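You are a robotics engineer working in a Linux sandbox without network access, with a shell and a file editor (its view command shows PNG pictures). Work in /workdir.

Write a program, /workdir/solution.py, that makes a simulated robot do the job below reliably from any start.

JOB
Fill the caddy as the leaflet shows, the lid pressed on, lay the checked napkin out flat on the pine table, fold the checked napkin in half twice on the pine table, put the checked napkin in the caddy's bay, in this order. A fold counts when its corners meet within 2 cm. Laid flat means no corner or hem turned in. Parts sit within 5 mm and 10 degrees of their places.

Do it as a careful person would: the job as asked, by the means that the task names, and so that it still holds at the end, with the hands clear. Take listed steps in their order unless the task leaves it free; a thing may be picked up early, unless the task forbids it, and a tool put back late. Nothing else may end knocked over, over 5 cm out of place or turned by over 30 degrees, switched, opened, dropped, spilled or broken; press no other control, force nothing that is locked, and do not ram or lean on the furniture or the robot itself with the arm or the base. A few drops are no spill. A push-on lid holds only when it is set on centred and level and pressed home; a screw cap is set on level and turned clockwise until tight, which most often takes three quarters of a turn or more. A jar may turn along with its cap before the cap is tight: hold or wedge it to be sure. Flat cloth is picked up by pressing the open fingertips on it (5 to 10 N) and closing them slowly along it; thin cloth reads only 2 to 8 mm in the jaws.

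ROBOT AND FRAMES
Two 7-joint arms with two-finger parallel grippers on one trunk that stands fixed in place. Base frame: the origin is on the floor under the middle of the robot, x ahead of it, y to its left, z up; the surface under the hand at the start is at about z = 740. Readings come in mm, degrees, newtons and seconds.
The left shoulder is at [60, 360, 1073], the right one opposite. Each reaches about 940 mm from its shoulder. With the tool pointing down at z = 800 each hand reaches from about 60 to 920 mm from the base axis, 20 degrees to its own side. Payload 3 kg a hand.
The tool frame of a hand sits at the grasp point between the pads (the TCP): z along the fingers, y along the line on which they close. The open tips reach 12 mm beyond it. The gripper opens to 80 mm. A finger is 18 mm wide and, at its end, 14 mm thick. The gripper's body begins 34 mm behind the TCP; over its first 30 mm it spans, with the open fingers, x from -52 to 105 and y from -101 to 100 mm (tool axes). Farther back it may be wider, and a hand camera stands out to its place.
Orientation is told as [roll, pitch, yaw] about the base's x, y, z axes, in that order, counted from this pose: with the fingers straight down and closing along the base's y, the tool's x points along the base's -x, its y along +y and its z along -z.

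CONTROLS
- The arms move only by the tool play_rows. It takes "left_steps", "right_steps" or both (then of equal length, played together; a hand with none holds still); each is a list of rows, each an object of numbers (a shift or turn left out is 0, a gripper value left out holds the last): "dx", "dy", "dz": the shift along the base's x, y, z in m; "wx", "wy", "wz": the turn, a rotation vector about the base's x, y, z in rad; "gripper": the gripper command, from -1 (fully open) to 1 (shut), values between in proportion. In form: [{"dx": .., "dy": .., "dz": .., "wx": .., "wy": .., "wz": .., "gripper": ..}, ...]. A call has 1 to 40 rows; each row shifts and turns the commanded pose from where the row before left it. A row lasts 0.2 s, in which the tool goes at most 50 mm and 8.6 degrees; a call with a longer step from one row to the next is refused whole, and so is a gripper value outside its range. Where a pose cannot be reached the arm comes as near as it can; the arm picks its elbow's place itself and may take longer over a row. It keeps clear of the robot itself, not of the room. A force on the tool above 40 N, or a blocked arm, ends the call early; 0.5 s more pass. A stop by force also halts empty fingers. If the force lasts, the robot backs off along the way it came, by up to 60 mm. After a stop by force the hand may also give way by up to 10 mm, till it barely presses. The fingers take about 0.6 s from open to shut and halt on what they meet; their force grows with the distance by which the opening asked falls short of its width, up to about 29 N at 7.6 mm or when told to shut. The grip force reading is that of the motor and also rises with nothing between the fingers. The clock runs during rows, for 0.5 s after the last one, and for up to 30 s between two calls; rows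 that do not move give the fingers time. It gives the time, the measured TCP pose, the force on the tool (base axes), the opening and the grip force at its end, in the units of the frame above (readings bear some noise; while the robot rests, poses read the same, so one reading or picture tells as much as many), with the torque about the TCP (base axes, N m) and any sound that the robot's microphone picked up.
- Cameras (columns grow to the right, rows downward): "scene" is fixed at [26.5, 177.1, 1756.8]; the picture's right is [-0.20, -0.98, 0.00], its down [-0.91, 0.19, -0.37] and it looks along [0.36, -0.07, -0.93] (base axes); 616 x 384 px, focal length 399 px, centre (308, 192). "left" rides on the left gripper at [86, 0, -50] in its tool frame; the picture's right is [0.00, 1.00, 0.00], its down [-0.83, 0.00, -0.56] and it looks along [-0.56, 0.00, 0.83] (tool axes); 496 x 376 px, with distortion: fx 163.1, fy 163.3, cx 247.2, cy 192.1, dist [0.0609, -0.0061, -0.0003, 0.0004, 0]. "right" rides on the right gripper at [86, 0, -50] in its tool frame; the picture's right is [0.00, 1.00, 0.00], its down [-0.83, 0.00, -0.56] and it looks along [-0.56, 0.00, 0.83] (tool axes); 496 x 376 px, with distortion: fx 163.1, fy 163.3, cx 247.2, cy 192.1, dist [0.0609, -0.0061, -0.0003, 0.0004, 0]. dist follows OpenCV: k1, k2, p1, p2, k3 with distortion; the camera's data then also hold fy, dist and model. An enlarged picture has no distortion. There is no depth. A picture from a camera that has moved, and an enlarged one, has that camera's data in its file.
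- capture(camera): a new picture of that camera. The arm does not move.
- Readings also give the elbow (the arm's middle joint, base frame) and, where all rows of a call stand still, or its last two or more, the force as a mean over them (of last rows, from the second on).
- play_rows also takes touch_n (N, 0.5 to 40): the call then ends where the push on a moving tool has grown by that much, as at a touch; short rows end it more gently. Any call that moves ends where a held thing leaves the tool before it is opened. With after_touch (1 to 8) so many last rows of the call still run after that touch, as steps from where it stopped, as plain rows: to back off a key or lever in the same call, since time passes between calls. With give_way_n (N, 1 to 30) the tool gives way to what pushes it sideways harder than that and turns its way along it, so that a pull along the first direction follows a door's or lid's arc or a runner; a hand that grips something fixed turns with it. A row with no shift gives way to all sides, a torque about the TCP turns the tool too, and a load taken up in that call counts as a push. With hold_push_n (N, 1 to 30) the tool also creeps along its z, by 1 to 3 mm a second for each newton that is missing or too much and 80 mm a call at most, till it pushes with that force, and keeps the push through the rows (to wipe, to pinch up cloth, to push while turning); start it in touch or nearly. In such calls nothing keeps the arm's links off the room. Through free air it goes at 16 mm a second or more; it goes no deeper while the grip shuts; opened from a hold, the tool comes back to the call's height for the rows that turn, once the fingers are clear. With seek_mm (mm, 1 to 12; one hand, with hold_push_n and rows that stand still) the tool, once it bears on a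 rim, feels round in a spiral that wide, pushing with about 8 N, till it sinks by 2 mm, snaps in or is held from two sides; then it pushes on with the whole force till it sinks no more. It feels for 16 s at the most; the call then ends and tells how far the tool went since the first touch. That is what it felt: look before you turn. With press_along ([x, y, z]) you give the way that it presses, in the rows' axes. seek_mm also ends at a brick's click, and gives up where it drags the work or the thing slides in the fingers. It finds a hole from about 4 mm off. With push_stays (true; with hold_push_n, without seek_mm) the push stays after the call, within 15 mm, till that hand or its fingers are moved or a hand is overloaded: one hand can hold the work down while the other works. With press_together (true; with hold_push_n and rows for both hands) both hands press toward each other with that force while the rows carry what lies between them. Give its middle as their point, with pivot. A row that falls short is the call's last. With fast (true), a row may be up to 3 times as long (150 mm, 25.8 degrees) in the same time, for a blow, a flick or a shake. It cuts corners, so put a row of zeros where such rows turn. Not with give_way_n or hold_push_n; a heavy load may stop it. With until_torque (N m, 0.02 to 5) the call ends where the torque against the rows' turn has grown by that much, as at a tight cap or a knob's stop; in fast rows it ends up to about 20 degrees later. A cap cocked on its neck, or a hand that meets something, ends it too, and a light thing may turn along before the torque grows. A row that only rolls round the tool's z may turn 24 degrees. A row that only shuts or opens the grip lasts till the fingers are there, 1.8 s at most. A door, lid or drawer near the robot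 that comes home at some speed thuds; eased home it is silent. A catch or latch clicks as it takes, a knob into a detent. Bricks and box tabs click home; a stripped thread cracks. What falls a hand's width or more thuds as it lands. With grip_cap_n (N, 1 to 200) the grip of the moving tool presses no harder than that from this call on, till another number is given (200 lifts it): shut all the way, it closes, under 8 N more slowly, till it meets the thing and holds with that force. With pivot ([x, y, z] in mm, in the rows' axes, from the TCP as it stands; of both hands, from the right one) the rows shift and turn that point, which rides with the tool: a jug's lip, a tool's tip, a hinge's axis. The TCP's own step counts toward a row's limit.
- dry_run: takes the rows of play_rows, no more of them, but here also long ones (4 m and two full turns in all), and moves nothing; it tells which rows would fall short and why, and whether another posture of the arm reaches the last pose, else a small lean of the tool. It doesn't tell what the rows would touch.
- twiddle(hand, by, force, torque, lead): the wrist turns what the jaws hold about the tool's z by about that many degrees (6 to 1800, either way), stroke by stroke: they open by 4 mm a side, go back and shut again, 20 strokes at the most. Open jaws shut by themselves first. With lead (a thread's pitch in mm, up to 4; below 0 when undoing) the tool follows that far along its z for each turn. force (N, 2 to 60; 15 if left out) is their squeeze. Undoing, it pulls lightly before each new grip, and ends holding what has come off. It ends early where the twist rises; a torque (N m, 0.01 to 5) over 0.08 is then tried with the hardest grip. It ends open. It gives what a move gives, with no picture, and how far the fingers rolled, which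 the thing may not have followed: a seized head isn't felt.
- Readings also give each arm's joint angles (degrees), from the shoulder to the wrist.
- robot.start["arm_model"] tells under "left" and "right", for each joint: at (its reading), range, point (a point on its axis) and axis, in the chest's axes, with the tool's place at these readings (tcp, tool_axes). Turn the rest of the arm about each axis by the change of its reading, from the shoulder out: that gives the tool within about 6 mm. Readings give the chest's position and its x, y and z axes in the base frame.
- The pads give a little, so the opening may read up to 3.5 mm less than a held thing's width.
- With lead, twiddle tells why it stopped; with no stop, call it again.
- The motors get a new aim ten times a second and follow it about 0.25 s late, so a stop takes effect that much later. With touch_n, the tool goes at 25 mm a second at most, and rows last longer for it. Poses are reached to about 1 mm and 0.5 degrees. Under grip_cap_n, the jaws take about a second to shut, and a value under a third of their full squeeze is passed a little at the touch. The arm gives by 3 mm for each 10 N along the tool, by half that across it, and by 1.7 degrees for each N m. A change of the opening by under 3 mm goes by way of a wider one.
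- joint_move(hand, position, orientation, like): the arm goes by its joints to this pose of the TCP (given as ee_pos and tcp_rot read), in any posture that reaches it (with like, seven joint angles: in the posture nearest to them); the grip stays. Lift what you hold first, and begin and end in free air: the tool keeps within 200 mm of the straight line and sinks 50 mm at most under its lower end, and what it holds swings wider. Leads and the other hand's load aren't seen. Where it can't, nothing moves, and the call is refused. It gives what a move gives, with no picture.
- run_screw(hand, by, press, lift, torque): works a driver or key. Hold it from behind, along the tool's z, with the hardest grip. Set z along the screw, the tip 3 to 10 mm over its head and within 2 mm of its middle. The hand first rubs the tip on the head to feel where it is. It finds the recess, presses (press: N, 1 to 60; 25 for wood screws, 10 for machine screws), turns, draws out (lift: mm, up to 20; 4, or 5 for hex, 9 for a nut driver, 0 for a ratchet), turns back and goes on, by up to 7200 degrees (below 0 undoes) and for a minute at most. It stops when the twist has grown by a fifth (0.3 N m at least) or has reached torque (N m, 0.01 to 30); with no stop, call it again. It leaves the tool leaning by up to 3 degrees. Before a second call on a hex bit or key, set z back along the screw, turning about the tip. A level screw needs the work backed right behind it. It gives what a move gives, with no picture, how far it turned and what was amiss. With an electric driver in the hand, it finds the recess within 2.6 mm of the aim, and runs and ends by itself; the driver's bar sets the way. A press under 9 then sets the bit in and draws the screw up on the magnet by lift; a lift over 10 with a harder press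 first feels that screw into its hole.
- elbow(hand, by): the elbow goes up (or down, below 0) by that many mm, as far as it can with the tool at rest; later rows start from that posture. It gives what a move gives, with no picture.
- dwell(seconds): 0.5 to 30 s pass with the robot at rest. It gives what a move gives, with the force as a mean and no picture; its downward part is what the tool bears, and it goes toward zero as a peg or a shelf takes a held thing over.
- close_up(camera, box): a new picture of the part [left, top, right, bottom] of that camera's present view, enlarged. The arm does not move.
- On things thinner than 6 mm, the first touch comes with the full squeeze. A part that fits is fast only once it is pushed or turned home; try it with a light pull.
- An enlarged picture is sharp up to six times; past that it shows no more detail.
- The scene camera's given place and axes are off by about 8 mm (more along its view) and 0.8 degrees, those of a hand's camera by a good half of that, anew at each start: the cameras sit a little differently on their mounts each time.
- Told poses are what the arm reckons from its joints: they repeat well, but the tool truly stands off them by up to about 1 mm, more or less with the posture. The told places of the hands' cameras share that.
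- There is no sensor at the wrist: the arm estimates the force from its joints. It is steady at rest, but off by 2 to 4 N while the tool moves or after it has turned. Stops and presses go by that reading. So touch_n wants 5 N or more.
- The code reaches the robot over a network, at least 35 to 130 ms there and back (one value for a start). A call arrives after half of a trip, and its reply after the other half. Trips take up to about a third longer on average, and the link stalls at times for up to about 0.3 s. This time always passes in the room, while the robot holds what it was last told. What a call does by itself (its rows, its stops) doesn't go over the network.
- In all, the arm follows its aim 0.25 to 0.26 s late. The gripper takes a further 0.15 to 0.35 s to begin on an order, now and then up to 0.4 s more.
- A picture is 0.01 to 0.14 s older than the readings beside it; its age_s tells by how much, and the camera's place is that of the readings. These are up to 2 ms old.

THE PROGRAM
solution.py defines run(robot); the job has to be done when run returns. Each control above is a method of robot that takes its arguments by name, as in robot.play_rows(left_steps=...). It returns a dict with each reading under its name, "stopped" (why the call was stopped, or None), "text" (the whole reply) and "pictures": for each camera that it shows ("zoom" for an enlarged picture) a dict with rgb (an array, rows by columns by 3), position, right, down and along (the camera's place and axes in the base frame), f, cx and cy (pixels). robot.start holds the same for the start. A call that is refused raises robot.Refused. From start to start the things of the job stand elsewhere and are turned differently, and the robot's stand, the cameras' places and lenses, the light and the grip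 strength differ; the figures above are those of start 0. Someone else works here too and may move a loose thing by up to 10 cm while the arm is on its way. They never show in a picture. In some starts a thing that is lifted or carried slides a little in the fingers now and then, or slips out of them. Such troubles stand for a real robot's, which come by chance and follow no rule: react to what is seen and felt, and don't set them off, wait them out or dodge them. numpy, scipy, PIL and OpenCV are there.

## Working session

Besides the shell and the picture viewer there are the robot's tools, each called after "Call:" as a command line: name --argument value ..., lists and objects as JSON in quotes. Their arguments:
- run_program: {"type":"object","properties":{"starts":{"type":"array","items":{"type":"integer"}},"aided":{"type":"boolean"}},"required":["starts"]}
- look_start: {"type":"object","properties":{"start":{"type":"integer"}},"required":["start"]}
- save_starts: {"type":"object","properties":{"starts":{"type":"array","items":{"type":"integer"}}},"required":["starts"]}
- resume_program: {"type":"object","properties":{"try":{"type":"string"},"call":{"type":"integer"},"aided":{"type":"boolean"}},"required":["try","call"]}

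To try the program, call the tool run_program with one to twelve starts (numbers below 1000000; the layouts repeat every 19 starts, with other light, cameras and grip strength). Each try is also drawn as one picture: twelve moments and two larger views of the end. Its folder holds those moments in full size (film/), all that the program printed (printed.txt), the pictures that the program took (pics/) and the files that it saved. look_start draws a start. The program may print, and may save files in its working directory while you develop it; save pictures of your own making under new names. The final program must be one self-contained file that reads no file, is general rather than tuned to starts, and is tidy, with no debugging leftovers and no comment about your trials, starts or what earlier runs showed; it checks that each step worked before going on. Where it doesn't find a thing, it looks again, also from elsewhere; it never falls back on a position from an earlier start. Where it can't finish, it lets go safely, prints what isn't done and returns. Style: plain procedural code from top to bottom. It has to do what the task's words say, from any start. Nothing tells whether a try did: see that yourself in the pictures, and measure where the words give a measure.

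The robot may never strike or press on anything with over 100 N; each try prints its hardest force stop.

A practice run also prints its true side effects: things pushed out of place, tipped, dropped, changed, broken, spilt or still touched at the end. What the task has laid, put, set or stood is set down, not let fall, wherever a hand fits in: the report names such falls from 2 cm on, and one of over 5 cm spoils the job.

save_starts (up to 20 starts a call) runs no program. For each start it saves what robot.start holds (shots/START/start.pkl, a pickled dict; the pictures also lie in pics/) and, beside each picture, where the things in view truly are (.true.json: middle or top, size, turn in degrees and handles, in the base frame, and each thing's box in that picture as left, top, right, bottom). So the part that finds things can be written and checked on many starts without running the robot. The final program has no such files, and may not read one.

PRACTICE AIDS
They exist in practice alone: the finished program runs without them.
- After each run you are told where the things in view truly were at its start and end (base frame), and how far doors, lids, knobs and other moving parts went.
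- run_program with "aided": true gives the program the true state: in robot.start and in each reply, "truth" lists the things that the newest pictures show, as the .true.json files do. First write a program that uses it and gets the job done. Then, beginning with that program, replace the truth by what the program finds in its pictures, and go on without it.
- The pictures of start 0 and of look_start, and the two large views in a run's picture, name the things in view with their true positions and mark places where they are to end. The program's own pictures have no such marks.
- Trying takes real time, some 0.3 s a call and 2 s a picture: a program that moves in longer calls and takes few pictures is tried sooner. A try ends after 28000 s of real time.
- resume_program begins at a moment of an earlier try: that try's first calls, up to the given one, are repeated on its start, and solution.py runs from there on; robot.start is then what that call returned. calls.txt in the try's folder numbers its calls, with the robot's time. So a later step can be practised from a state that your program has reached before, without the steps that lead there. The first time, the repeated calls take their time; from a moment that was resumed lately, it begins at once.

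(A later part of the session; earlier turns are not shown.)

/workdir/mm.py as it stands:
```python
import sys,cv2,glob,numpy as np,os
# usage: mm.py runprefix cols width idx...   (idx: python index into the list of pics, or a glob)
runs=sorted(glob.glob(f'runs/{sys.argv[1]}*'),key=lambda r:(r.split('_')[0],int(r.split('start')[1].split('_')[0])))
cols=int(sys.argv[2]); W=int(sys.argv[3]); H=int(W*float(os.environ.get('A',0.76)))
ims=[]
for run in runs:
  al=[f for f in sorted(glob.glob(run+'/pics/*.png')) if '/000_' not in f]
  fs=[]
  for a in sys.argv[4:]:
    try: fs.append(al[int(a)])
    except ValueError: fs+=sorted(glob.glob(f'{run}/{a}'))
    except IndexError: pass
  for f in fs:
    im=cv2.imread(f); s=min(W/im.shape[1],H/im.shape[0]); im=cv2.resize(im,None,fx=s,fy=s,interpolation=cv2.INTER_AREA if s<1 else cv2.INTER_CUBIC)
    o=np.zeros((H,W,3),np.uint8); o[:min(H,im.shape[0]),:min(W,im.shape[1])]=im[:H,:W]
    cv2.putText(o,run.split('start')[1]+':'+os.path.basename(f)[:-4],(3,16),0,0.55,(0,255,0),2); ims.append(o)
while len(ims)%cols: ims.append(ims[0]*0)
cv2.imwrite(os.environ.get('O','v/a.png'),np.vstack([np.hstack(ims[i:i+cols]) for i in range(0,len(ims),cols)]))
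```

Call:
run_program --starts '[1,15,16,0,2,4,5,7,17,13]' --aided true

```text
start 1: the program ran to its end; ended at 13 s after 14 calls; force stops 0; side effects: none; picture: runs/008_start1/film.png
truly, at the start (base frame, mm): supper caddy middle [545.0, -141.0, 755.0], turned -90.0 degrees; chili shaker middle [321.0, 58.0, 772.0], turned 103.0 degrees; salt shaker middle [382.0, -105.0, 784.0], turned 91.0 degrees; pepper shaker middle [314.0, -112.0, 772.0], turned -141.0 degrees; butter pot middle [313.0, -287.0, 766.0], turned 71.0 degrees; butter pot lid middle [403.0, -339.0, 753.0], turned -16.0 degrees; checked napkin middle [534.0, 210.0, 755.0], its own corners [[571.0, 241.0, 741.0], [617.0, 161.0, 756.0], [542.0, 89.0, 741.0], [450.0, 322.0, 741.0]], 33% lying open; pine table top [695.0, 150.0, 740.0], turned 90.0 degrees; caddy's bay top [545.0, -105.0, 746.0], turned 90.0 degrees; shaker board middle [369.0, -111.0, 746.0], turned -92.0 degrees; caddy leaflet middle [917.0, 127.0, 873.0], turned -91.0 degrees
truly, at the end (base frame, mm): supper caddy middle [545.0, -141.0, 755.0], turned -90.0 degrees; chili shaker middle [321.0, 58.0, 772.0], turned 103.0 degrees; salt shaker middle [382.0, -105.0, 784.0], turned 91.0 degrees; pepper shaker middle [314.0, -112.0, 772.0], turned -141.0 degrees; butter pot middle [313.0, -287.0, 766.0], turned 71.0 degrees; butter pot lid middle [403.0, -339.0, 753.0], turned -16.0 degrees; checked napkin middle [534.0, 209.0, 755.0], its own corners [[571.0, 241.0, 741.0], [617.0, 161.0, 756.0], [540.0, 92.0, 741.0], [450.0, 323.0, 741.0]], 33% lying open; pine table top [695.0, 150.0, 740.0], turned 90.0 degrees; caddy's bay top [545.0, -105.0, 746.0], turned 90.0 degrees; shaker board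 middle [369.0, -111.0, 746.0], turned -92.0 degrees; caddy leaflet middle [917.0, 127.0, 873.0], turned -91.0 degrees

start 15: the program ran to its end; ended at 13 s after 14 calls; force stops 0; side effects: none; picture: runs/008_start15/film.png
truly, at the start (base frame, mm): supper caddy middle [595.0, -71.0, 755.0], turned 178.0 degrees; chili shaker middle [335.0, -74.0, 784.0], turned 99.0 degrees; salt shaker middle [389.0, -326.0, 772.0], turned -140.0 degrees; pepper shaker middle [323.0, -349.0, 772.0], turned -43.0 degrees; butter pot middle [373.0, 68.0, 761.0], turned 71.0 degrees; butter pot lid middle [525.0, -266.0, 753.0], turned -44.0 degrees; checked napkin middle [488.0, 237.0, 755.0], its own corners [[529.0, 264.0, 741.0], [577.0, 213.0, 757.0], [498.0, 108.0, 741.0], [393.0, 334.0, 741.0]], 34% lying open; pine table top [695.0, 150.0, 740.0], turned 90.0 degrees; caddy's bay top [631.0, -72.0, 746.0], turned -2.0 degrees; shaker board middle [370.0, -135.0, 746.0], turned -90.0 degrees; caddy leaflet middle [910.0, 131.0, 873.0], turned -80.0 degrees
truly, at the end (base frame, mm): supper caddy middle [595.0, -71.0, 755.0], turned 178.0 degrees; chili shaker middle [335.0, -74.0, 784.0], turned 99.0 degrees; salt shaker middle [389.0, -326.0, 772.0], turned -140.0 degrees; pepper shaker middle [323.0, -349.0, 772.0], turned -43.0 degrees; butter pot middle [373.0, 68.0, 761.0], turned 71.0 degrees; butter pot lid middle [525.0, -266.0, 753.0], turned -44.0 degrees; checked napkin middle [489.0, 237.0, 754.0], its own corners [[529.0, 264.0, 741.0], [577.0, 213.0, 756.0], [503.0, 106.0, 742.0], [393.0, 334.0, 741.0]], 34% lying open; pine table top [695.0, 150.0, 740.0], turned 90.0 degrees; caddy's bay top [631.0, -72.0, 746.0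], turned -2.0 degrees; shaker board middle [370.0, -135.0, 746.0], turned -90.0 degrees; caddy leaflet middle [910.0, 131.0, 873.0], turned -80.0 degrees

start 16: the program ran to its end; ended at 12 s after 14 calls; force stops 0; side effects: none; picture: runs/008_start16/film.png
truly, at the start (base frame, mm): supper caddy middle [545.0, -191.0, 755.0], turned -90.0 degrees; chili shaker middle [306.0, -211.0, 772.0], turned 152.0 degrees; salt shaker middle [320.0, 28.0, 772.0], turned -42.0 degrees; pepper shaker middle [382.0, 26.0, 772.0], turned 122.0 degrees; butter pot middle [386.0, -259.0, 773.0], turned 13.0 degrees; butter pot lid middle [372.0, -355.0, 765.0], turned -41.0 degrees; checked napkin middle [554.0, 180.0, 757.0], its own corners [[591.0, 217.0, 741.0], [641.0, 147.0, 762.0], [576.0, 68.0, 741.0], [459.0, 285.0, 741.0]], 32% lying open; pine table top [695.0, 100.0, 740.0], turned 90.0 degrees; caddy's bay top [545.0, -155.0, 746.0], turned 90.0 degrees; shaker board middle [362.0, -197.0, 746.0], turned -89.0 degrees; caddy leaflet middle [897.0, 65.0, 873.0], turned -86.0 degrees
truly, at the end (base frame, mm): supper caddy middle [545.0, -191.0, 755.0], turned -90.0 degrees; chili shaker middle [306.0, -211.0, 772.0], turned 152.0 degrees; salt shaker middle [320.0, 28.0, 772.0], turned -42.0 degrees; pepper shaker middle [382.0, 26.0, 772.0], turned 122.0 degrees; butter pot middle [386.0, -259.0, 773.0], turned 13.0 degrees; butter pot lid middle [372.0, -355.0, 765.0], turned -41.0 degrees; checked napkin middle [554.0, 180.0, 755.0], its own corners [[591.0, 217.0, 741.0], [642.0, 148.0, 761.0], [575.0, 68.0, 751.0], [459.0, 285.0, 741.0]], 33% lying open; pine table top [695.0, 100.0, 740.0], turned 90.0 degrees; caddy's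 bay top [545.0, -155.0, 746.0], turned 90.0 degrees; caddy leaflet middle [897.0, 65.0, 873.0], turned -86.0 degrees; shaker board middle [362.0, -197.0, 746.0], turned -89.0 degrees

start 0: the program ran to its end; ended at 14 s after 14 calls; force stops 0; side effects: none; picture: runs/008_start0/film.png
truly, at the start (base frame, mm): supper caddy middle [495.0, -41.0, 755.0], turned -90.0 degrees; chili shaker middle [261.0, 58.0, 772.0], turned -145.0 degrees; salt shaker middle [364.0, 163.0, 772.0], turned 178.0 degrees; pepper shaker middle [347.0, 3.0, 784.0], turned -169.0 degrees; butter pot middle [286.0, 191.0, 761.0], turned -9.0 degrees; butter pot lid middle [310.0, -243.0, 753.0], turned 76.0 degrees; checked napkin middle [447.0, 365.0, 754.0], its own corners [[479.0, 393.0, 741.0], [528.0, 325.0, 746.0], [481.0, 238.0, 741.0], [339.0, 461.0, 741.0]], 33% lying open; pine table top [645.0, 250.0, 740.0], turned 90.0 degrees; caddy's bay top [495.0, -5.0, 746.0], turned 90.0 degrees; shaker board middle [320.0, -35.0, 746.0], turned -90.0 degrees; caddy leaflet middle [846.0, 238.0, 873.0], turned -90.0 degrees
truly, at the end (base frame, mm): supper caddy middle [495.0, -41.0, 755.0], turned -90.0 degrees; chili shaker middle [261.0, 58.0, 772.0], turned -145.0 degrees; salt shaker middle [364.0, 163.0, 772.0], turned 178.0 degrees; pepper shaker middle [347.0, 3.0, 784.0], turned -169.0 degrees; butter pot middle [286.0, 191.0, 761.0], turned -9.0 degrees; butter pot lid middle [310.0, -243.0, 753.0], turned 76.0 degrees; checked napkin middle [448.0, 364.0, 753.0], its own corners [[478.0, 393.0, 741.0], [529.0, 326.0, 746.0], [484.0, 242.0, 741.0], [339.0, 460.0, 741.0]], 34% lying open; pine table top [645.0, 250.0, 740.0], turned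 90.0 degrees; caddy's bay top [495.0, -5.0, 746.0], turned 90.0 degrees; shaker board middle [320.0, -35.0, 746.0], turned -90.0 degrees; caddy leaflet middle [846.0, 238.0, 873.0], turned -90.0 degrees

start 2: the program ran to its end; ended at 14 s after 14 calls; force stops 0; side effects: none; picture: runs/008_start2/film.png
truly, at the start (base frame, mm): supper caddy middle [595.0, -91.0, 755.0], turned -90.0 degrees; chili shaker middle [404.0, 106.0, 772.0], turned -128.0 degrees; salt shaker middle [391.0, -84.0, 784.0], turned -106.0 degrees; pepper shaker middle [396.0, 16.0, 784.0], turned 89.0 degrees; butter pot middle [401.0, -182.0, 773.0], turned -91.0 degrees; butter pot lid middle [376.0, -304.0, 760.0], turned -53.0 degrees; checked napkin middle [495.0, 226.0, 755.0], its own corners [[524.0, 254.0, 740.0], [596.0, 212.0, 752.0], [490.0, 101.0, 741.0], [365.0, 300.0, 742.0]], 38% lying open; pine table top [745.0, 200.0, 740.0], turned 90.0 degrees; caddy's bay top [595.0, -55.0, 746.0], turned 90.0 degrees; shaker board middle [402.0, -122.0, 746.0], turned -91.0 degrees
truly, at the end (base frame, mm): supper caddy middle [595.0, -91.0, 755.0], turned -90.0 degrees; chili shaker middle [404.0, 106.0, 772.0], turned -128.0 degrees; salt shaker middle [391.0, -84.0, 784.0], turned -106.0 degrees; pepper shaker middle [396.0, 16.0, 784.0], turned 89.0 degrees; butter pot middle [401.0, -182.0, 773.0], turned -91.0 degrees; butter pot lid middle [376.0, -304.0, 760.0], turned -53.0 degrees; checked napkin middle [501.0, 217.0, 754.0], its own corners [[524.0, 254.0, 741.0], [601.0, 223.0, 746.0], [516.0, 72.0, 741.0], [334.0, 249.0, 742.0]], 42% lying open; pine table top [745.0, 200.0, 740.0], turned 90.0 degrees; caddy's bay top [595.0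, -55.0, 746.0], turned 90.0 degrees; shaker board middle [402.0, -122.0, 746.0], turned -91.0 degrees; caddy leaflet middle [956.0, 138.0, 873.0], turned -76.0 degrees

start 4: the program ran to its end; ended at 14 s after 14 calls; force stops 0; side effects: none; picture: runs/008_start4/film.png
truly, at the start (base frame, mm): supper caddy middle [544.0, -106.0, 755.0], turned -87.0 degrees; chili shaker middle [367.0, 45.0, 784.0], turned -90.0 degrees; salt shaker middle [376.0, -69.0, 784.0], turned 171.0 degrees; pepper shaker middle [312.0, 57.0, 772.0], turned -54.0 degrees; butter pot middle [427.0, 111.0, 761.0], turned -26.0 degrees; butter pot lid middle [351.0, -190.0, 765.0], turned -166.0 degrees; checked napkin middle [549.0, 302.0, 755.0], its own corners [[588.0, 322.0, 741.0], [623.0, 239.0, 742.0], [554.0, 177.0, 742.0], [468.0, 418.0, 741.0]], 36% lying open; pine table top [695.0, 200.0, 740.0], turned 90.0 degrees; caddy's bay top [542.0, -70.0, 746.0], turned 93.0 degrees; shaker board middle [367.0, -87.0, 746.0], turned -90.0 degrees
truly, at the end (base frame, mm): supper caddy middle [544.0, -106.0, 755.0], turned -87.0 degrees; chili shaker middle [367.0, 45.0, 784.0], turned -90.0 degrees; salt shaker middle [376.0, -69.0, 784.0], turned 171.0 degrees; pepper shaker middle [312.0, 57.0, 772.0], turned -54.0 degrees; butter pot middle [427.0, 111.0, 761.0], turned -26.0 degrees; butter pot lid middle [351.0, -190.0, 765.0], turned -166.0 degrees; checked napkin middle [550.0, 300.0, 755.0], its own corners [[588.0, 322.0, 741.0], [624.0, 240.0, 741.0], [545.0, 166.0, 747.0], [468.0, 418.0, 741.0]], 36% lying open; pine table top [695.0, 200.0, 740.0], turned 90.0 degrees; caddy's bay top [542.0, -70.0, 746.0], turned 93.0 degrees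; shaker board middle [367.0, -87.0, 746.0], turned -90.0 degrees; caddy leaflet middle [908.0, 187.0, 873.0], turned -87.0 degrees

start 5: the program ran to its end; ended at 14 s after 14 calls; force stops 0; side effects: none; picture: runs/008_start5/film.png
truly, at the start (base frame, mm): supper caddy middle [586.0, -82.0, 755.0], turned -90.0 degrees; chili shaker middle [466.0, 111.0, 772.0], turned 49.0 degrees; salt shaker middle [445.0, -19.0, 784.0], turned -90.0 degrees; pepper shaker middle [363.0, -53.0, 772.0], turned 53.0 degrees; butter pot middle [364.0, -135.0, 767.0], turned -29.0 degrees; butter pot lid middle [466.0, -292.0, 753.0], turned -117.0 degrees; checked napkin middle [552.0, 244.0, 755.0], its own corners [[589.0, 281.0, 741.0], [639.0, 206.0, 747.0], [578.0, 124.0, 741.0], [431.0, 329.0, 744.0]], 37% lying open; pine table top [745.0, 200.0, 740.0], turned 90.0 degrees; caddy's bay top [586.0, -46.0, 746.0], turned 90.0 degrees; shaker board middle [420.0, -85.0, 746.0], turned -90.0 degrees
truly, at the end (base frame, mm): supper caddy middle [586.0, -82.0, 755.0], turned -90.0 degrees; chili shaker middle [466.0, 111.0, 772.0], turned 49.0 degrees; salt shaker middle [445.0, -19.0, 784.0], turned -90.0 degrees; pepper shaker middle [363.0, -53.0, 772.0], turned 53.0 degrees; butter pot middle [364.0, -135.0, 767.0], turned -29.0 degrees; butter pot lid middle [466.0, -292.0, 753.0], turned -117.0 degrees; checked napkin middle [556.0, 241.0, 754.0], its own corners [[589.0, 281.0, 741.0], [647.0, 217.0, 746.0], [582.0, 88.0, 741.0], [423.0, 318.0, 744.0]], 40% lying open; pine table top [745.0, 200.0, 740.0], turned 90.0 degrees; caddy's bay top [586.0, -46.0, 746.0], turned 90.0 degrees; shaker board middle [420.0, -85.0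, 746.0], turned -90.0 degrees; caddy leaflet middle [957.0, 148.0, 873.0], turned -109.0 degrees

start 7: the program ran to its end; ended at 14 s after 14 calls; force stops 0; side effects: none; picture: runs/008_start7/film.png
truly, at the start (base frame, mm): supper caddy middle [545.0, -41.0, 755.0], turned -90.0 degrees; chili shaker middle [378.0, 22.0, 784.0], turned -17.0 degrees; salt shaker middle [401.0, -70.0, 784.0], turned -13.0 degrees; pepper shaker middle [398.0, 147.0, 772.0], turned 16.0 degrees; butter pot middle [346.0, -175.0, 773.0], turned 81.0 degrees; butter pot lid middle [430.0, -245.0, 753.0], turned -72.0 degrees; checked napkin middle [533.0, 320.0, 757.0], its own corners [[563.0, 352.0, 741.0], [618.0, 285.0, 741.0], [550.0, 188.0, 741.0], [442.0, 408.0, 741.0]], 32% lying open; pine table top [695.0, 250.0, 740.0], turned 90.0 degrees; caddy's bay top [545.0, -5.0, 746.0], turned 90.0 degrees; shaker board middle [370.0, -35.0, 746.0], turned -90.0 degrees; caddy leaflet middle [893.0, 189.0, 873.0], turned -76.0 degrees
truly, at the end (base frame, mm): supper caddy middle [545.0, -41.0, 755.0], turned -90.0 degrees; chili shaker middle [378.0, 22.0, 784.0], turned -17.0 degrees; salt shaker middle [401.0, -70.0, 784.0], turned -13.0 degrees; pepper shaker middle [398.0, 147.0, 772.0], turned 16.0 degrees; butter pot middle [346.0, -175.0, 773.0], turned 81.0 degrees; butter pot lid middle [430.0, -245.0, 753.0], turned -72.0 degrees; checked napkin middle [536.0, 315.0, 756.0], its own corners [[563.0, 352.0, 741.0], [622.0, 289.0, 741.0], [563.0, 173.0, 743.0], [434.0, 398.0, 741.0]], 35% lying open; pine table top [695.0, 250.0, 740.0], turned 90.0 degrees; caddy's bay top [545.0, -5.0, 746.0], turned 90.0 degrees; shaker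 board middle [370.0, -35.0, 746.0], turned -90.0 degrees; caddy leaflet middle [893.0, 189.0, 873.0], turned -76.0 degrees

start 17: the program ran to its end; ended at 19 s after 14 calls; force stops 1, the hardest at 40 N; side effects: none; picture: runs/008_start17/film.png
truly, at the start (base frame, mm): supper caddy middle [546.0, -88.0, 755.0], turned -89.0 degrees; chili shaker middle [371.0, 103.0, 772.0], turned 151.0 degrees; salt shaker middle [351.0, 33.0, 784.0], turned 70.0 degrees; pepper shaker middle [321.0, -42.0, 784.0], turned -13.0 degrees; butter pot middle [348.0, -138.0, 773.0], turned 5.0 degrees; butter pot lid middle [324.0, -269.0, 760.0], turned -88.0 degrees; checked napkin middle [482.0, 320.0, 754.0], its own corners [[528.0, 349.0, 741.0], [576.0, 271.0, 743.0], [480.0, 173.0, 741.0], [365.0, 388.0, 741.0]], 38% lying open; pine table top [695.0, 200.0, 740.0], turned 90.0 degrees; caddy's bay top [545.0, -52.0, 746.0], turned 91.0 degrees; shaker board middle [354.0, -89.0, 746.0], turned -88.0 degrees
truly, at the end (base frame, mm): supper caddy middle [546.0, -88.0, 755.0], turned -89.0 degrees; chili shaker middle [371.0, 103.0, 772.0], turned 151.0 degrees; salt shaker middle [351.0, 33.0, 784.0], turned 70.0 degrees; pepper shaker middle [321.0, -42.0, 784.0], turned -13.0 degrees; butter pot middle [348.0, -138.0, 773.0], turned 5.0 degrees; butter pot lid middle [324.0, -269.0, 760.0], turned -88.0 degrees; checked napkin middle [484.0, 317.0, 754.0], its own corners [[527.0, 349.0, 741.0], [576.0, 270.0, 741.0], [490.0, 163.0, 751.0], [365.0, 388.0, 741.0]], 39% lying open; pine table top [695.0, 200.0, 740.0], turned 90.0 degrees; caddy's bay top [545.0, -52.0, 746.0], turned 91.0 degrees; shaker board middle [354.0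, -89.0, 746.0], turned -88.0 degrees; caddy leaflet middle [881.0, 128.0, 873.0], turned -99.0 degrees

start 13: the program ran to its end; ended at 16 s after 14 calls; force stops 1, the hardest at 40 N; side effects: none; picture: runs/008_start13/film.png
truly, at the start (base frame, mm): supper caddy middle [495.0, 9.0, 755.0], turned -90.0 degrees; chili shaker middle [433.0, 187.0, 772.0], turned 98.0 degrees; salt shaker middle [323.0, 86.0, 784.0], turned -177.0 degrees; pepper shaker middle [363.0, 211.0, 772.0], turned 119.0 degrees; butter pot middle [305.0, -19.0, 773.0], turned -62.0 degrees; butter pot lid middle [277.0, -109.0, 765.0], turned 144.0 degrees; checked napkin middle [402.0, 389.0, 757.0], its own corners [[442.0, 426.0, 741.0], [490.0, 354.0, 761.0], [413.0, 296.0, 741.0], [307.0, 490.0, 741.0]], 33% lying open; pine table top [645.0, 300.0, 740.0], turned 90.0 degrees; caddy's bay top [495.0, 45.0, 746.0], turned 90.0 degrees; shaker board middle [314.0, -15.0, 746.0], turned -92.0 degrees; caddy leaflet middle [824.0, 240.0, 873.0], turned -74.0 degrees
truly, at the end (base frame, mm): supper caddy middle [495.0, 9.0, 755.0], turned -90.0 degrees; chili shaker middle [433.0, 187.0, 772.0], turned 98.0 degrees; salt shaker middle [323.0, 86.0, 784.0], turned -177.0 degrees; pepper shaker middle [363.0, 211.0, 772.0], turned 119.0 degrees; butter pot middle [305.0, -19.0, 773.0], turned -62.0 degrees; butter pot lid middle [277.0, -109.0, 765.0], turned 144.0 degrees; checked napkin middle [404.0, 386.0, 755.0], its own corners [[442.0, 426.0, 741.0], [492.0, 352.0, 759.0], [434.0, 264.0, 745.0], [294.0, 479.0, 741.0]], 35% lying open; pine table top [645.0, 300.0, 740.0], turned 90.0 degrees; caddy's bay top [495.0, 45.0, 746.0],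 turned 90.0 degrees; shaker board middle [314.0, -15.0, 746.0], turned -92.0 degrees; caddy leaflet middle [824.0, 240.0, 873.0], turned -74.0 degrees
stopped: stopped in row 3 (left hand): the force on the tool passed its limit at 40 N (the readings are from after the stop); the commanded pose is now the measured one
```

```bash
cd /workdir; for d in runs/008*; do echo == $d $(head -1 $d/log.txt); tail -n +2 $d/log.txt | sed 's/F.*gap/gap/; s/|.*\],\(\[[0-9,-]*\]\),.*/\1/' | tr '\n' ';'; echo; done; python3 mm.py 008 8 240 1 2 3 4
```

```text
== runs/008_start0 ('d', 38, 52, 0, 1, 751.3)
down t 4.9 [476.1, 248.9, 753.3] gap 52.1  [485,239,741];shut t 8.7 [466.0, 271.5, 753.3] gap 1.9  [468,271,745];lift t 10.1 [460.7, 281.3, 801.4] gap 1.9  [462,281,793];rel t 13.4 [471.7, 257.6, 796.1] gap 23.9  [484,242,741];
== runs/008_start1 ('d', 22, 36, 0, 1, 751.3)
down t 5.2 [540.8, 92.3, 753.9] gap 36.5  [541,88,741];shut t 8.7 [535.7, 108.4, 754.0] gap 0.6  [536,105,740];lift t 10.1 [532.6, 119.9, 800.1] gap 0.3  [540,92,741];rel t 13.1 [540.1, 94.0, 797.1] gap 24.3  [540,92,741];
== runs/008_start13 ('d', 14, 28, 0, 1, 751.3)
down t 7.3 [413.8, 295.5, 753.0] gap 28.1 stopped in row 3 (left hand): the force on the tool passed its limit a [414,267,741];shut t 11.4 [428.2, 295.6, 755.4] gap 1.9  [431,263,741];lift t 12.7 [438.1, 296.8, 804.9] gap 1.9  [451,255,774];rel t 15.9 [413.2, 294.4, 798.7] gap 23.7  [434,264,745];
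== runs/008_start15 ('d', 30, 44, 0, 1, 751.3)
down t 4.7 [495.8, 114.7, 753.3] gap 44.1  [498,106,741];shut t 8.6 [487.5, 133.4, 753.4] gap 1.7  [486,132,740];lift t 9.9 [481.7, 144.4, 801.5] gap 1.7  [480,143,788];rel t 13.1 [494.2, 119.4, 796.2] gap 23.5  [503,106,742];
== runs/008_start16 ('d', 22, 36, 0, 1, 749.5)
down t 4.7 [574.7, 71.8, 753.9] gap 36.7  [575,65,741];shut t 7.7 [567.9, 86.7, 754.0] gap 1.8  [566,86,742];lift t 8.9 [562.0, 97.5, 798.5] gap 1.8  [560,97,786];rel t 11.9 [574.1, 73.1, 796.8] gap 23.8  [575,68,751];
== runs/008_start17 ('p', 20, 40, 12, 0, 751.3)
down t 5.4 [475.2, 183.4, 752.4] gap 40.0  [480,173,741];shut t 15.0 [474.7, 183.8, 752.6] gap 1.8  [479,174,755];lift t 16.2 [470.5, 192.8, 802.2] gap 1.8  [475,183,805];rel t 19.3 [480.5, 170.0, 795.2] gap 23.8  [490,163,751];
== runs/008_start2 ('h', 26, 40, 9, 1, 751.3)
down t 5.6 [499.5, 104.9, 753.5] gap 40.3  [490,101,741];shut t 9.1 [514.7, 93.4, 753.6] gap 2.3  [507,83,740];lift t 10.4 [524.0, 95.3, 800.1] gap 2.3  [516,85,787];rel t 13.7 [500.6, 90.3, 796.6] gap 23.9  [516,72,741];
== runs/008_start4 ('h2', 26, 40, 9, 1, 751.3)
down t 5.8 [551.1, 187.3, 753.2] gap 40.0  [554,177,742];shut t 9.3 [532.6, 193.8, 753.1] gap 1.8  [532,188,743];lift t 10.6 [526.4, 202.7, 800.8] gap 1.8  [525,197,790];rel t 13.8 [540.3, 180.9, 796.2] gap 23.8  [545,166,747];
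== runs/008_start5 ('d', 22, 36, 0, 0, 751.3)
down t 5.2 [576.2, 126.8, 752.9] gap 35.9  [582,110,741];shut t 9.9 [576.7, 126.5, 752.9] gap 1.9  [564,113,742];lift t 11.2 [567.8, 133.9, 801.0] gap 1.9  [556,120,790];rel t 14.0 [587.6, 116.6, 795.7] gap 23.7  [582,88,741];
== runs/008_start7 ('d', 30, 44, 0, 0, 751.3)
down t 5.1 [546.1, 194.8, 753.4] gap 44.2  [550,188,741];shut t 10.1 [546.6, 194.9, 753.5] gap 1.6  [547,195,740];lift t 11.2 [539.6, 202.5, 800.7] gap 1.6  [540,203,787];rel t 14.3 [555.8, 183.8, 796.0] gap 23.6  [563,173,743];
```

View /workdir/v/a.png

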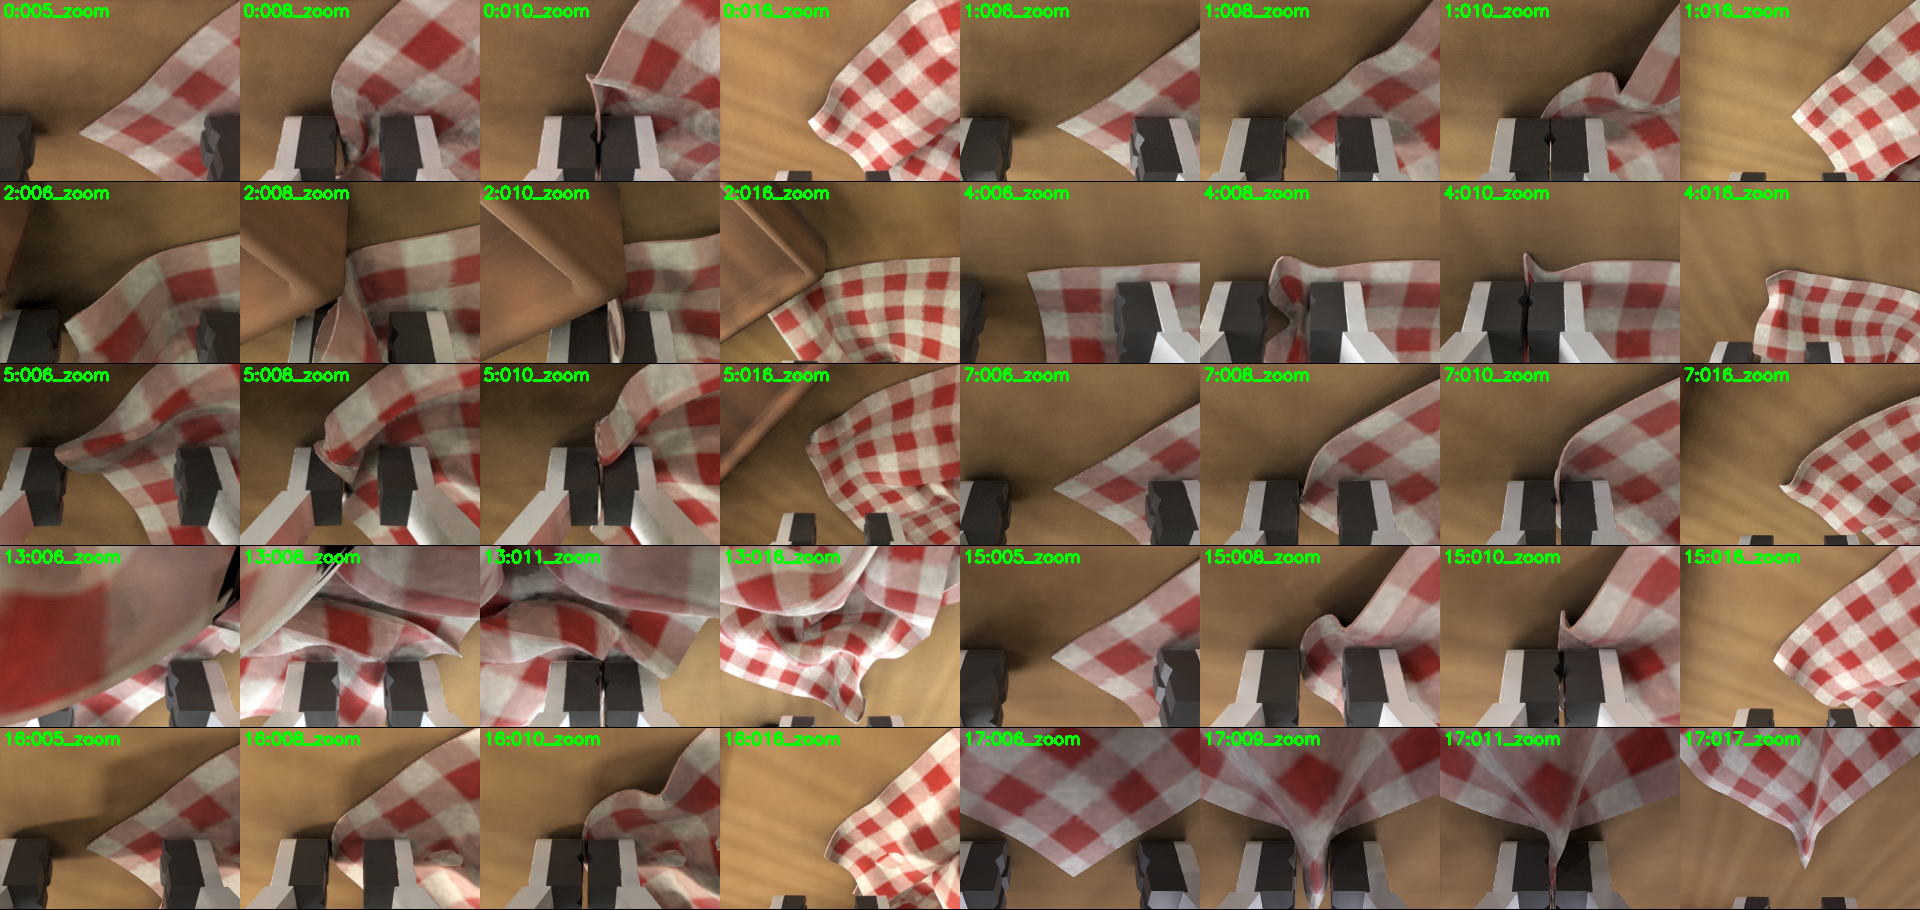

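```bash
cd /workdir && ls && cat src/lib.py && cat b.sh && cat util.py
```

```text
b.sh
kin.py
m.py
mm.py
pics
runs
sheet.py
shots
solution.py
src
start0
util.py
v
import time
import numpy as np
import cv2
from scipy.spatial.transform import Rotation as Rot

DOWN = np.diag([-1.0, 1.0, -1.0])
UP = np.array([0.0, 0.0, 1.0])
S = {}

def call(name, **args):
    reply = getattr(S['robot'], name)(**args)
    if 'left_ee_pos' in reply:
        S['last'] = reply
    if 'truth' in reply: S['truth'] = {t['name']: t for t in reply['truth']}
    return reply

def begin(robot):
    S['robot'] = robot; S['last'] = robot.start
    if 'truth' in robot.start: S['truth'] = {t['name']: t for t in robot.start['truth']}
    if 'left_ee_pos' not in robot.start: call('dwell', seconds=0.5)

def turn(axis, deg):
    axis = np.asarray(axis, float)
    return Rot.from_rotvec(axis / np.linalg.norm(axis) * np.radians(deg)).as_matrix()

def tool(yaw=0.0, pitch=0.0, roll=0.0):
    return Rot.from_euler('xyz', [roll, pitch, yaw], degrees=True).as_matrix() @ DOWN

def pos(hand):
    return np.array(S['last'][hand + '_ee_pos'], float)

def rot(hand):
    return Rot.from_euler('xyz', S['last'][hand + '_tcp_rot'], degrees=True).as_matrix() @ DOWN

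def gap(hand):
    return S['last'][hand + '_finger_gap']

def grip_value(mm):
    return float(np.clip(1 - mm / 40.0, -1, 1))

def row(d=(0, 0, 0), w=(0, 0, 0), g=None):
    r = dict(zip(('dx', 'dy', 'dz', 'wx', 'wy', 'wz'), [float(v) / 1000 for v in d] + [float(v) for v in w]))
    if g is not None:
        r['gripper'] = grip_value(g)
    return r

def go(legs, step=45.0, spin=8.0, **opts):
    """legs: list of {hand: (p, R, gap)}"""
    hands = sorted({h for leg in legs for h in leg})
    at = {h: (pos(h), rot(h)) for h in hands}
    rows = {h: [] for h in hands}
    for leg in legs:
        d, w, g, n = {}, {}, {}, 1
        for h in hands:
            p, R, g[h] = (tuple(leg.get(h, ())) + (None,) * 3)[:3]
            p = at[h][0] if p is None else np.asarray(p, float)
            R = at[h][1] if R is None else R
            d[h], w[h] = p - at[h][0], Rot.from_matrix(R @ at[h][1].T).as_rotvec()
            n = max(n, int(np.ceil(np.linalg.norm(d[h]) / step)), int(np.ceil(np.degrees(np.linalg.norm(w[h])) / spin)))
            at[h] = (p, R)
        for h in hands:
            rows[h] += [row(d[h] / n, w[h] / n, g[h])] * n
    for i in range(0, len(rows[hands[0]]), 40):
        reply = call('play_rows', **{h + '_steps': rows[h][i:i + 40] for h in hands}, **opts)
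        if reply['stopped']:
            print('stopped:', reply['stopped'])
            break
    return reply

def move(hand, p=None, R=None, g=None, **opts):
    return go([{hand: (p, R, g)}], **opts)

def rep(tag, hand='left'):
    l = S['last']
    n = S.get('truth', {}).get('checked napkin', {})
    print(tag, 't', l['t'], l[hand + '_ee_pos'], l[hand + '_tcp_rot'], 'F', l[hand + '_contact_force'], 'gap', gap(hand), l[hand + '_finger_force'], l['stopped'], '|', np.array(n.get('own_corners', [])).astype(int).tolist(), n.get('lies_open'), n.get('top_z'))

def project(pic, P):
    d = np.asarray(P, float) - pic['position']
    z = d @ pic['along']
    return np.stack([pic['cx'] + pic['f'] * (d @ pic['right']) / z, pic['cy'] + pic['f'] * (d @ pic['down']) / z], -1)

def snap(cam, P, half):
    base = S.setdefault('cams', {}).get(cam)
    if base is None or cam != 'scene':
        base = call('capture', camera=cam)['pictures'][cam]; S['cams'][cam] = base
    u = project(base, P); h, w = base['rgb'].shape[:2]
    r = half * base['f'] / ((np.asarray(P) - base['position']) @ base['along'])
    box = [int(max(0, u[0] - r * w / h)), int(max(0, u[1] - r)), int(min(w, u[0] + r * w / h)), int(min(h, u[1] + r))]
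    return call('close_up', camera=cam, box=box)['pictures']['zoom']

def corners():
    return np.array(S['truth']['checked napkin']['own_corners'])

def unit(v):
    v = np.asarray(v, float); return v / np.linalg.norm(v)

def heading(v):
    return float(np.degrees(np.arctan2(v[1], v[0])))

def wrap(a, period=360.0):
    return (a + period / 2) % period - period / 2

def xyz(p, z):
    return np.array([p[0], p[1], z], float)

def pinch(grips, g0=50, push=7, n=6):
    """grips {hand:(p,R)}"""
    go([{h: (xyz(p, 810), R, g0) for h, (p, R) in grips.items()}, {h: (xyz(p, 758), R) for h, (p, R) in grips.items()}])
    rows = [row()] * 4 + [row(g=g) for g in np.linspace(g0, 0, n + 1)[1:]] + [row()] * 2
    for h in grips:
        call('play_rows', **{h + '_steps': rows}, hold_push_n=push); rep('shut', h)
    return all(gap(h) > 0.5 for h in grips)

def overview(hand, P, height=330, yaw=0, g=80):
    R = tool(yaw, 25)
    cam = xyz(P, 740 + height) + turn(UP, yaw) @ np.array([10, 0, 0])
    move(hand, cam - R @ np.array([86, 0, -50]), R, g)
    return call('close_up', camera=hand, box=[98, 20, 398, 247])['pictures']['zoom']

def log(*a):
    with open('log.txt', 'a') as f:
        print(*a, file=f)

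def rep(tag, hand='left'):
    l = S['last']
    n = S.get('truth', {}).get('checked napkin', {})
    log(tag, 't', l['t'], l[hand + '_ee_pos'], 'F', l[hand + '_contact_force'], 'gap', gap(hand), (l['stopped'] or '')[:70], '|', str(np.array(n.get('own_corners', [])).astype(int).tolist()).replace(', ', ','), n.get('lies_open'), n.get('top_z'))

def top_view(pic, origin, size, z=741.0, scale=1.0):
    """rows run along +x, columns along +y"""
    gx, gy = np.meshgrid(np.arange(size[0]) / scale + origin[0], np.arange(size[1]) / scale + origin[1], indexing='ij')
    uv = project(pic, np.dstack([gx, gy, np.full_like(gx, z)])).astype(np.float32) - 0.5
    img = cv2.remap(pic['rgb'], uv[..., 0], uv[..., 1], cv2.INTER_LINEAR)
    h, w = pic['rgb'].shape[:2]
    return img, (uv[..., 0] >= 0) & (uv[..., 0] <= w - 1) & (uv[..., 1] >= 0) & (uv[..., 1] <= h - 1)

def cloth_mask(img, seen):
    c = np.log(cv2.GaussianBlur(img.astype(np.float32), (0, 0), 1.0) + 4)
    yellow = c[..., 1] - c[..., 2]
    red = (c[..., 0] - c[..., 1] - yellow > 0.45) & seen
    table = np.median(yellow[seen & (cv2.dilate(red.astype(np.uint8), np.ones((31, 31))) == 0)])
    near = cv2.morphologyEx(red.astype(np.uint8), cv2.MORPH_CLOSE, np.ones((21, 21))) > 0
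    cloth = np.median(yellow[near & ~red])
    m = ((yellow < (table + cloth) / 2) | red) & seen
    m = cv2.morphologyEx(m.astype(np.uint8), cv2.MORPH_OPEN, np.ones((3, 3)))
    n, lab = cv2.connectedComponents(m)
    k = np.argmax(np.bincount(lab[red], minlength=n)[1:]) + 1
    cont = max(cv2.findContours((lab == k).astype(np.uint8), cv2.RETR_EXTERNAL, cv2.CHAIN_APPROX_NONE)[0], key=len)
    return cv2.drawContours(np.zeros_like(m), [cont], -1, 1, -1), cont[:, 0, ::-1].astype(float)

def corner_near(pic, guess, reach=45):
    origin = np.asarray(guess[:2]) - 200
    img, seen = top_view(pic, origin, (400, 400))
    m, cont = cloth_mask(img, seen)
    n = len(cont); k = 14
    a, b = np.roll(cont, k, 0) - cont, np.roll(cont, -k, 0) - cont
    cosang = (a * b).sum(1) / np.linalg.norm(a, axis=1) / np.linalg.norm(b, axis=1)
    cosang[np.linalg.norm(cont - 200, axis=1) > 18] = -2
    i = int(np.argmax(cosang))
    lines = []
    for s in (1, -1):
        P = cont[(i + s * np.arange(4, reach)) % n]
        d = np.linalg.svd(P - P.mean(0))[2][0]
        lines.append((P.mean(0), d * np.sign(d @ (P.mean(0) - cont[i]))))
    t = np.linalg.solve(np.c_[lines[0][1], -lines[1][1]], lines[1][0] - lines[0][0])
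    c = lines[0][0] + t[0] * lines[0][1] + origin
    e1, e2 = lines[0][1], lines[1][1]
    if e1[0] * e2[1] - e1[1] * e2[0] < 0: e1, e2 = e2, e1
    return c, e1, e2
#!/bin/bash
cd /workdir; cat src/lib.py "$@" > solution.py; date
import json,cv2,numpy as np,glob
def load(f):
    p=json.load(open(f[:-4]+'.json'))
    for k in ('position','right','down','along','dist'):
        if k in p: p[k]=np.array(p[k])
    p['rgb']=cv2.imread(f)[:,:,::-1].copy(); return p
def sheet(ims,cols,f='v/a.png'):
    H=max(i.shape[0] for i in ims); W=max(i.shape[1] for i in ims)
    L=[]
    for i in ims:
        if i.ndim==2: i=np.dstack([i]*3)
        o=np.zeros((H,W,3),np.uint8); o[:i.shape[0],:i.shape[1]]=i; L.append(o)
    while len(L)%cols: L.append(L[0]*0)
    cv2.imwrite(f,np.vstack([np.hstack(L[i:i+cols]) for i in range(0,len(L),cols)])[:,:,::-1])
def truth(s):
    T={}
    for c in ('scene','left','right'):
        for t in json.load(open(f'shots/{s%19}/pics/000_{c}.true.json'))['things']: T[t['name']]=t
    return T
```

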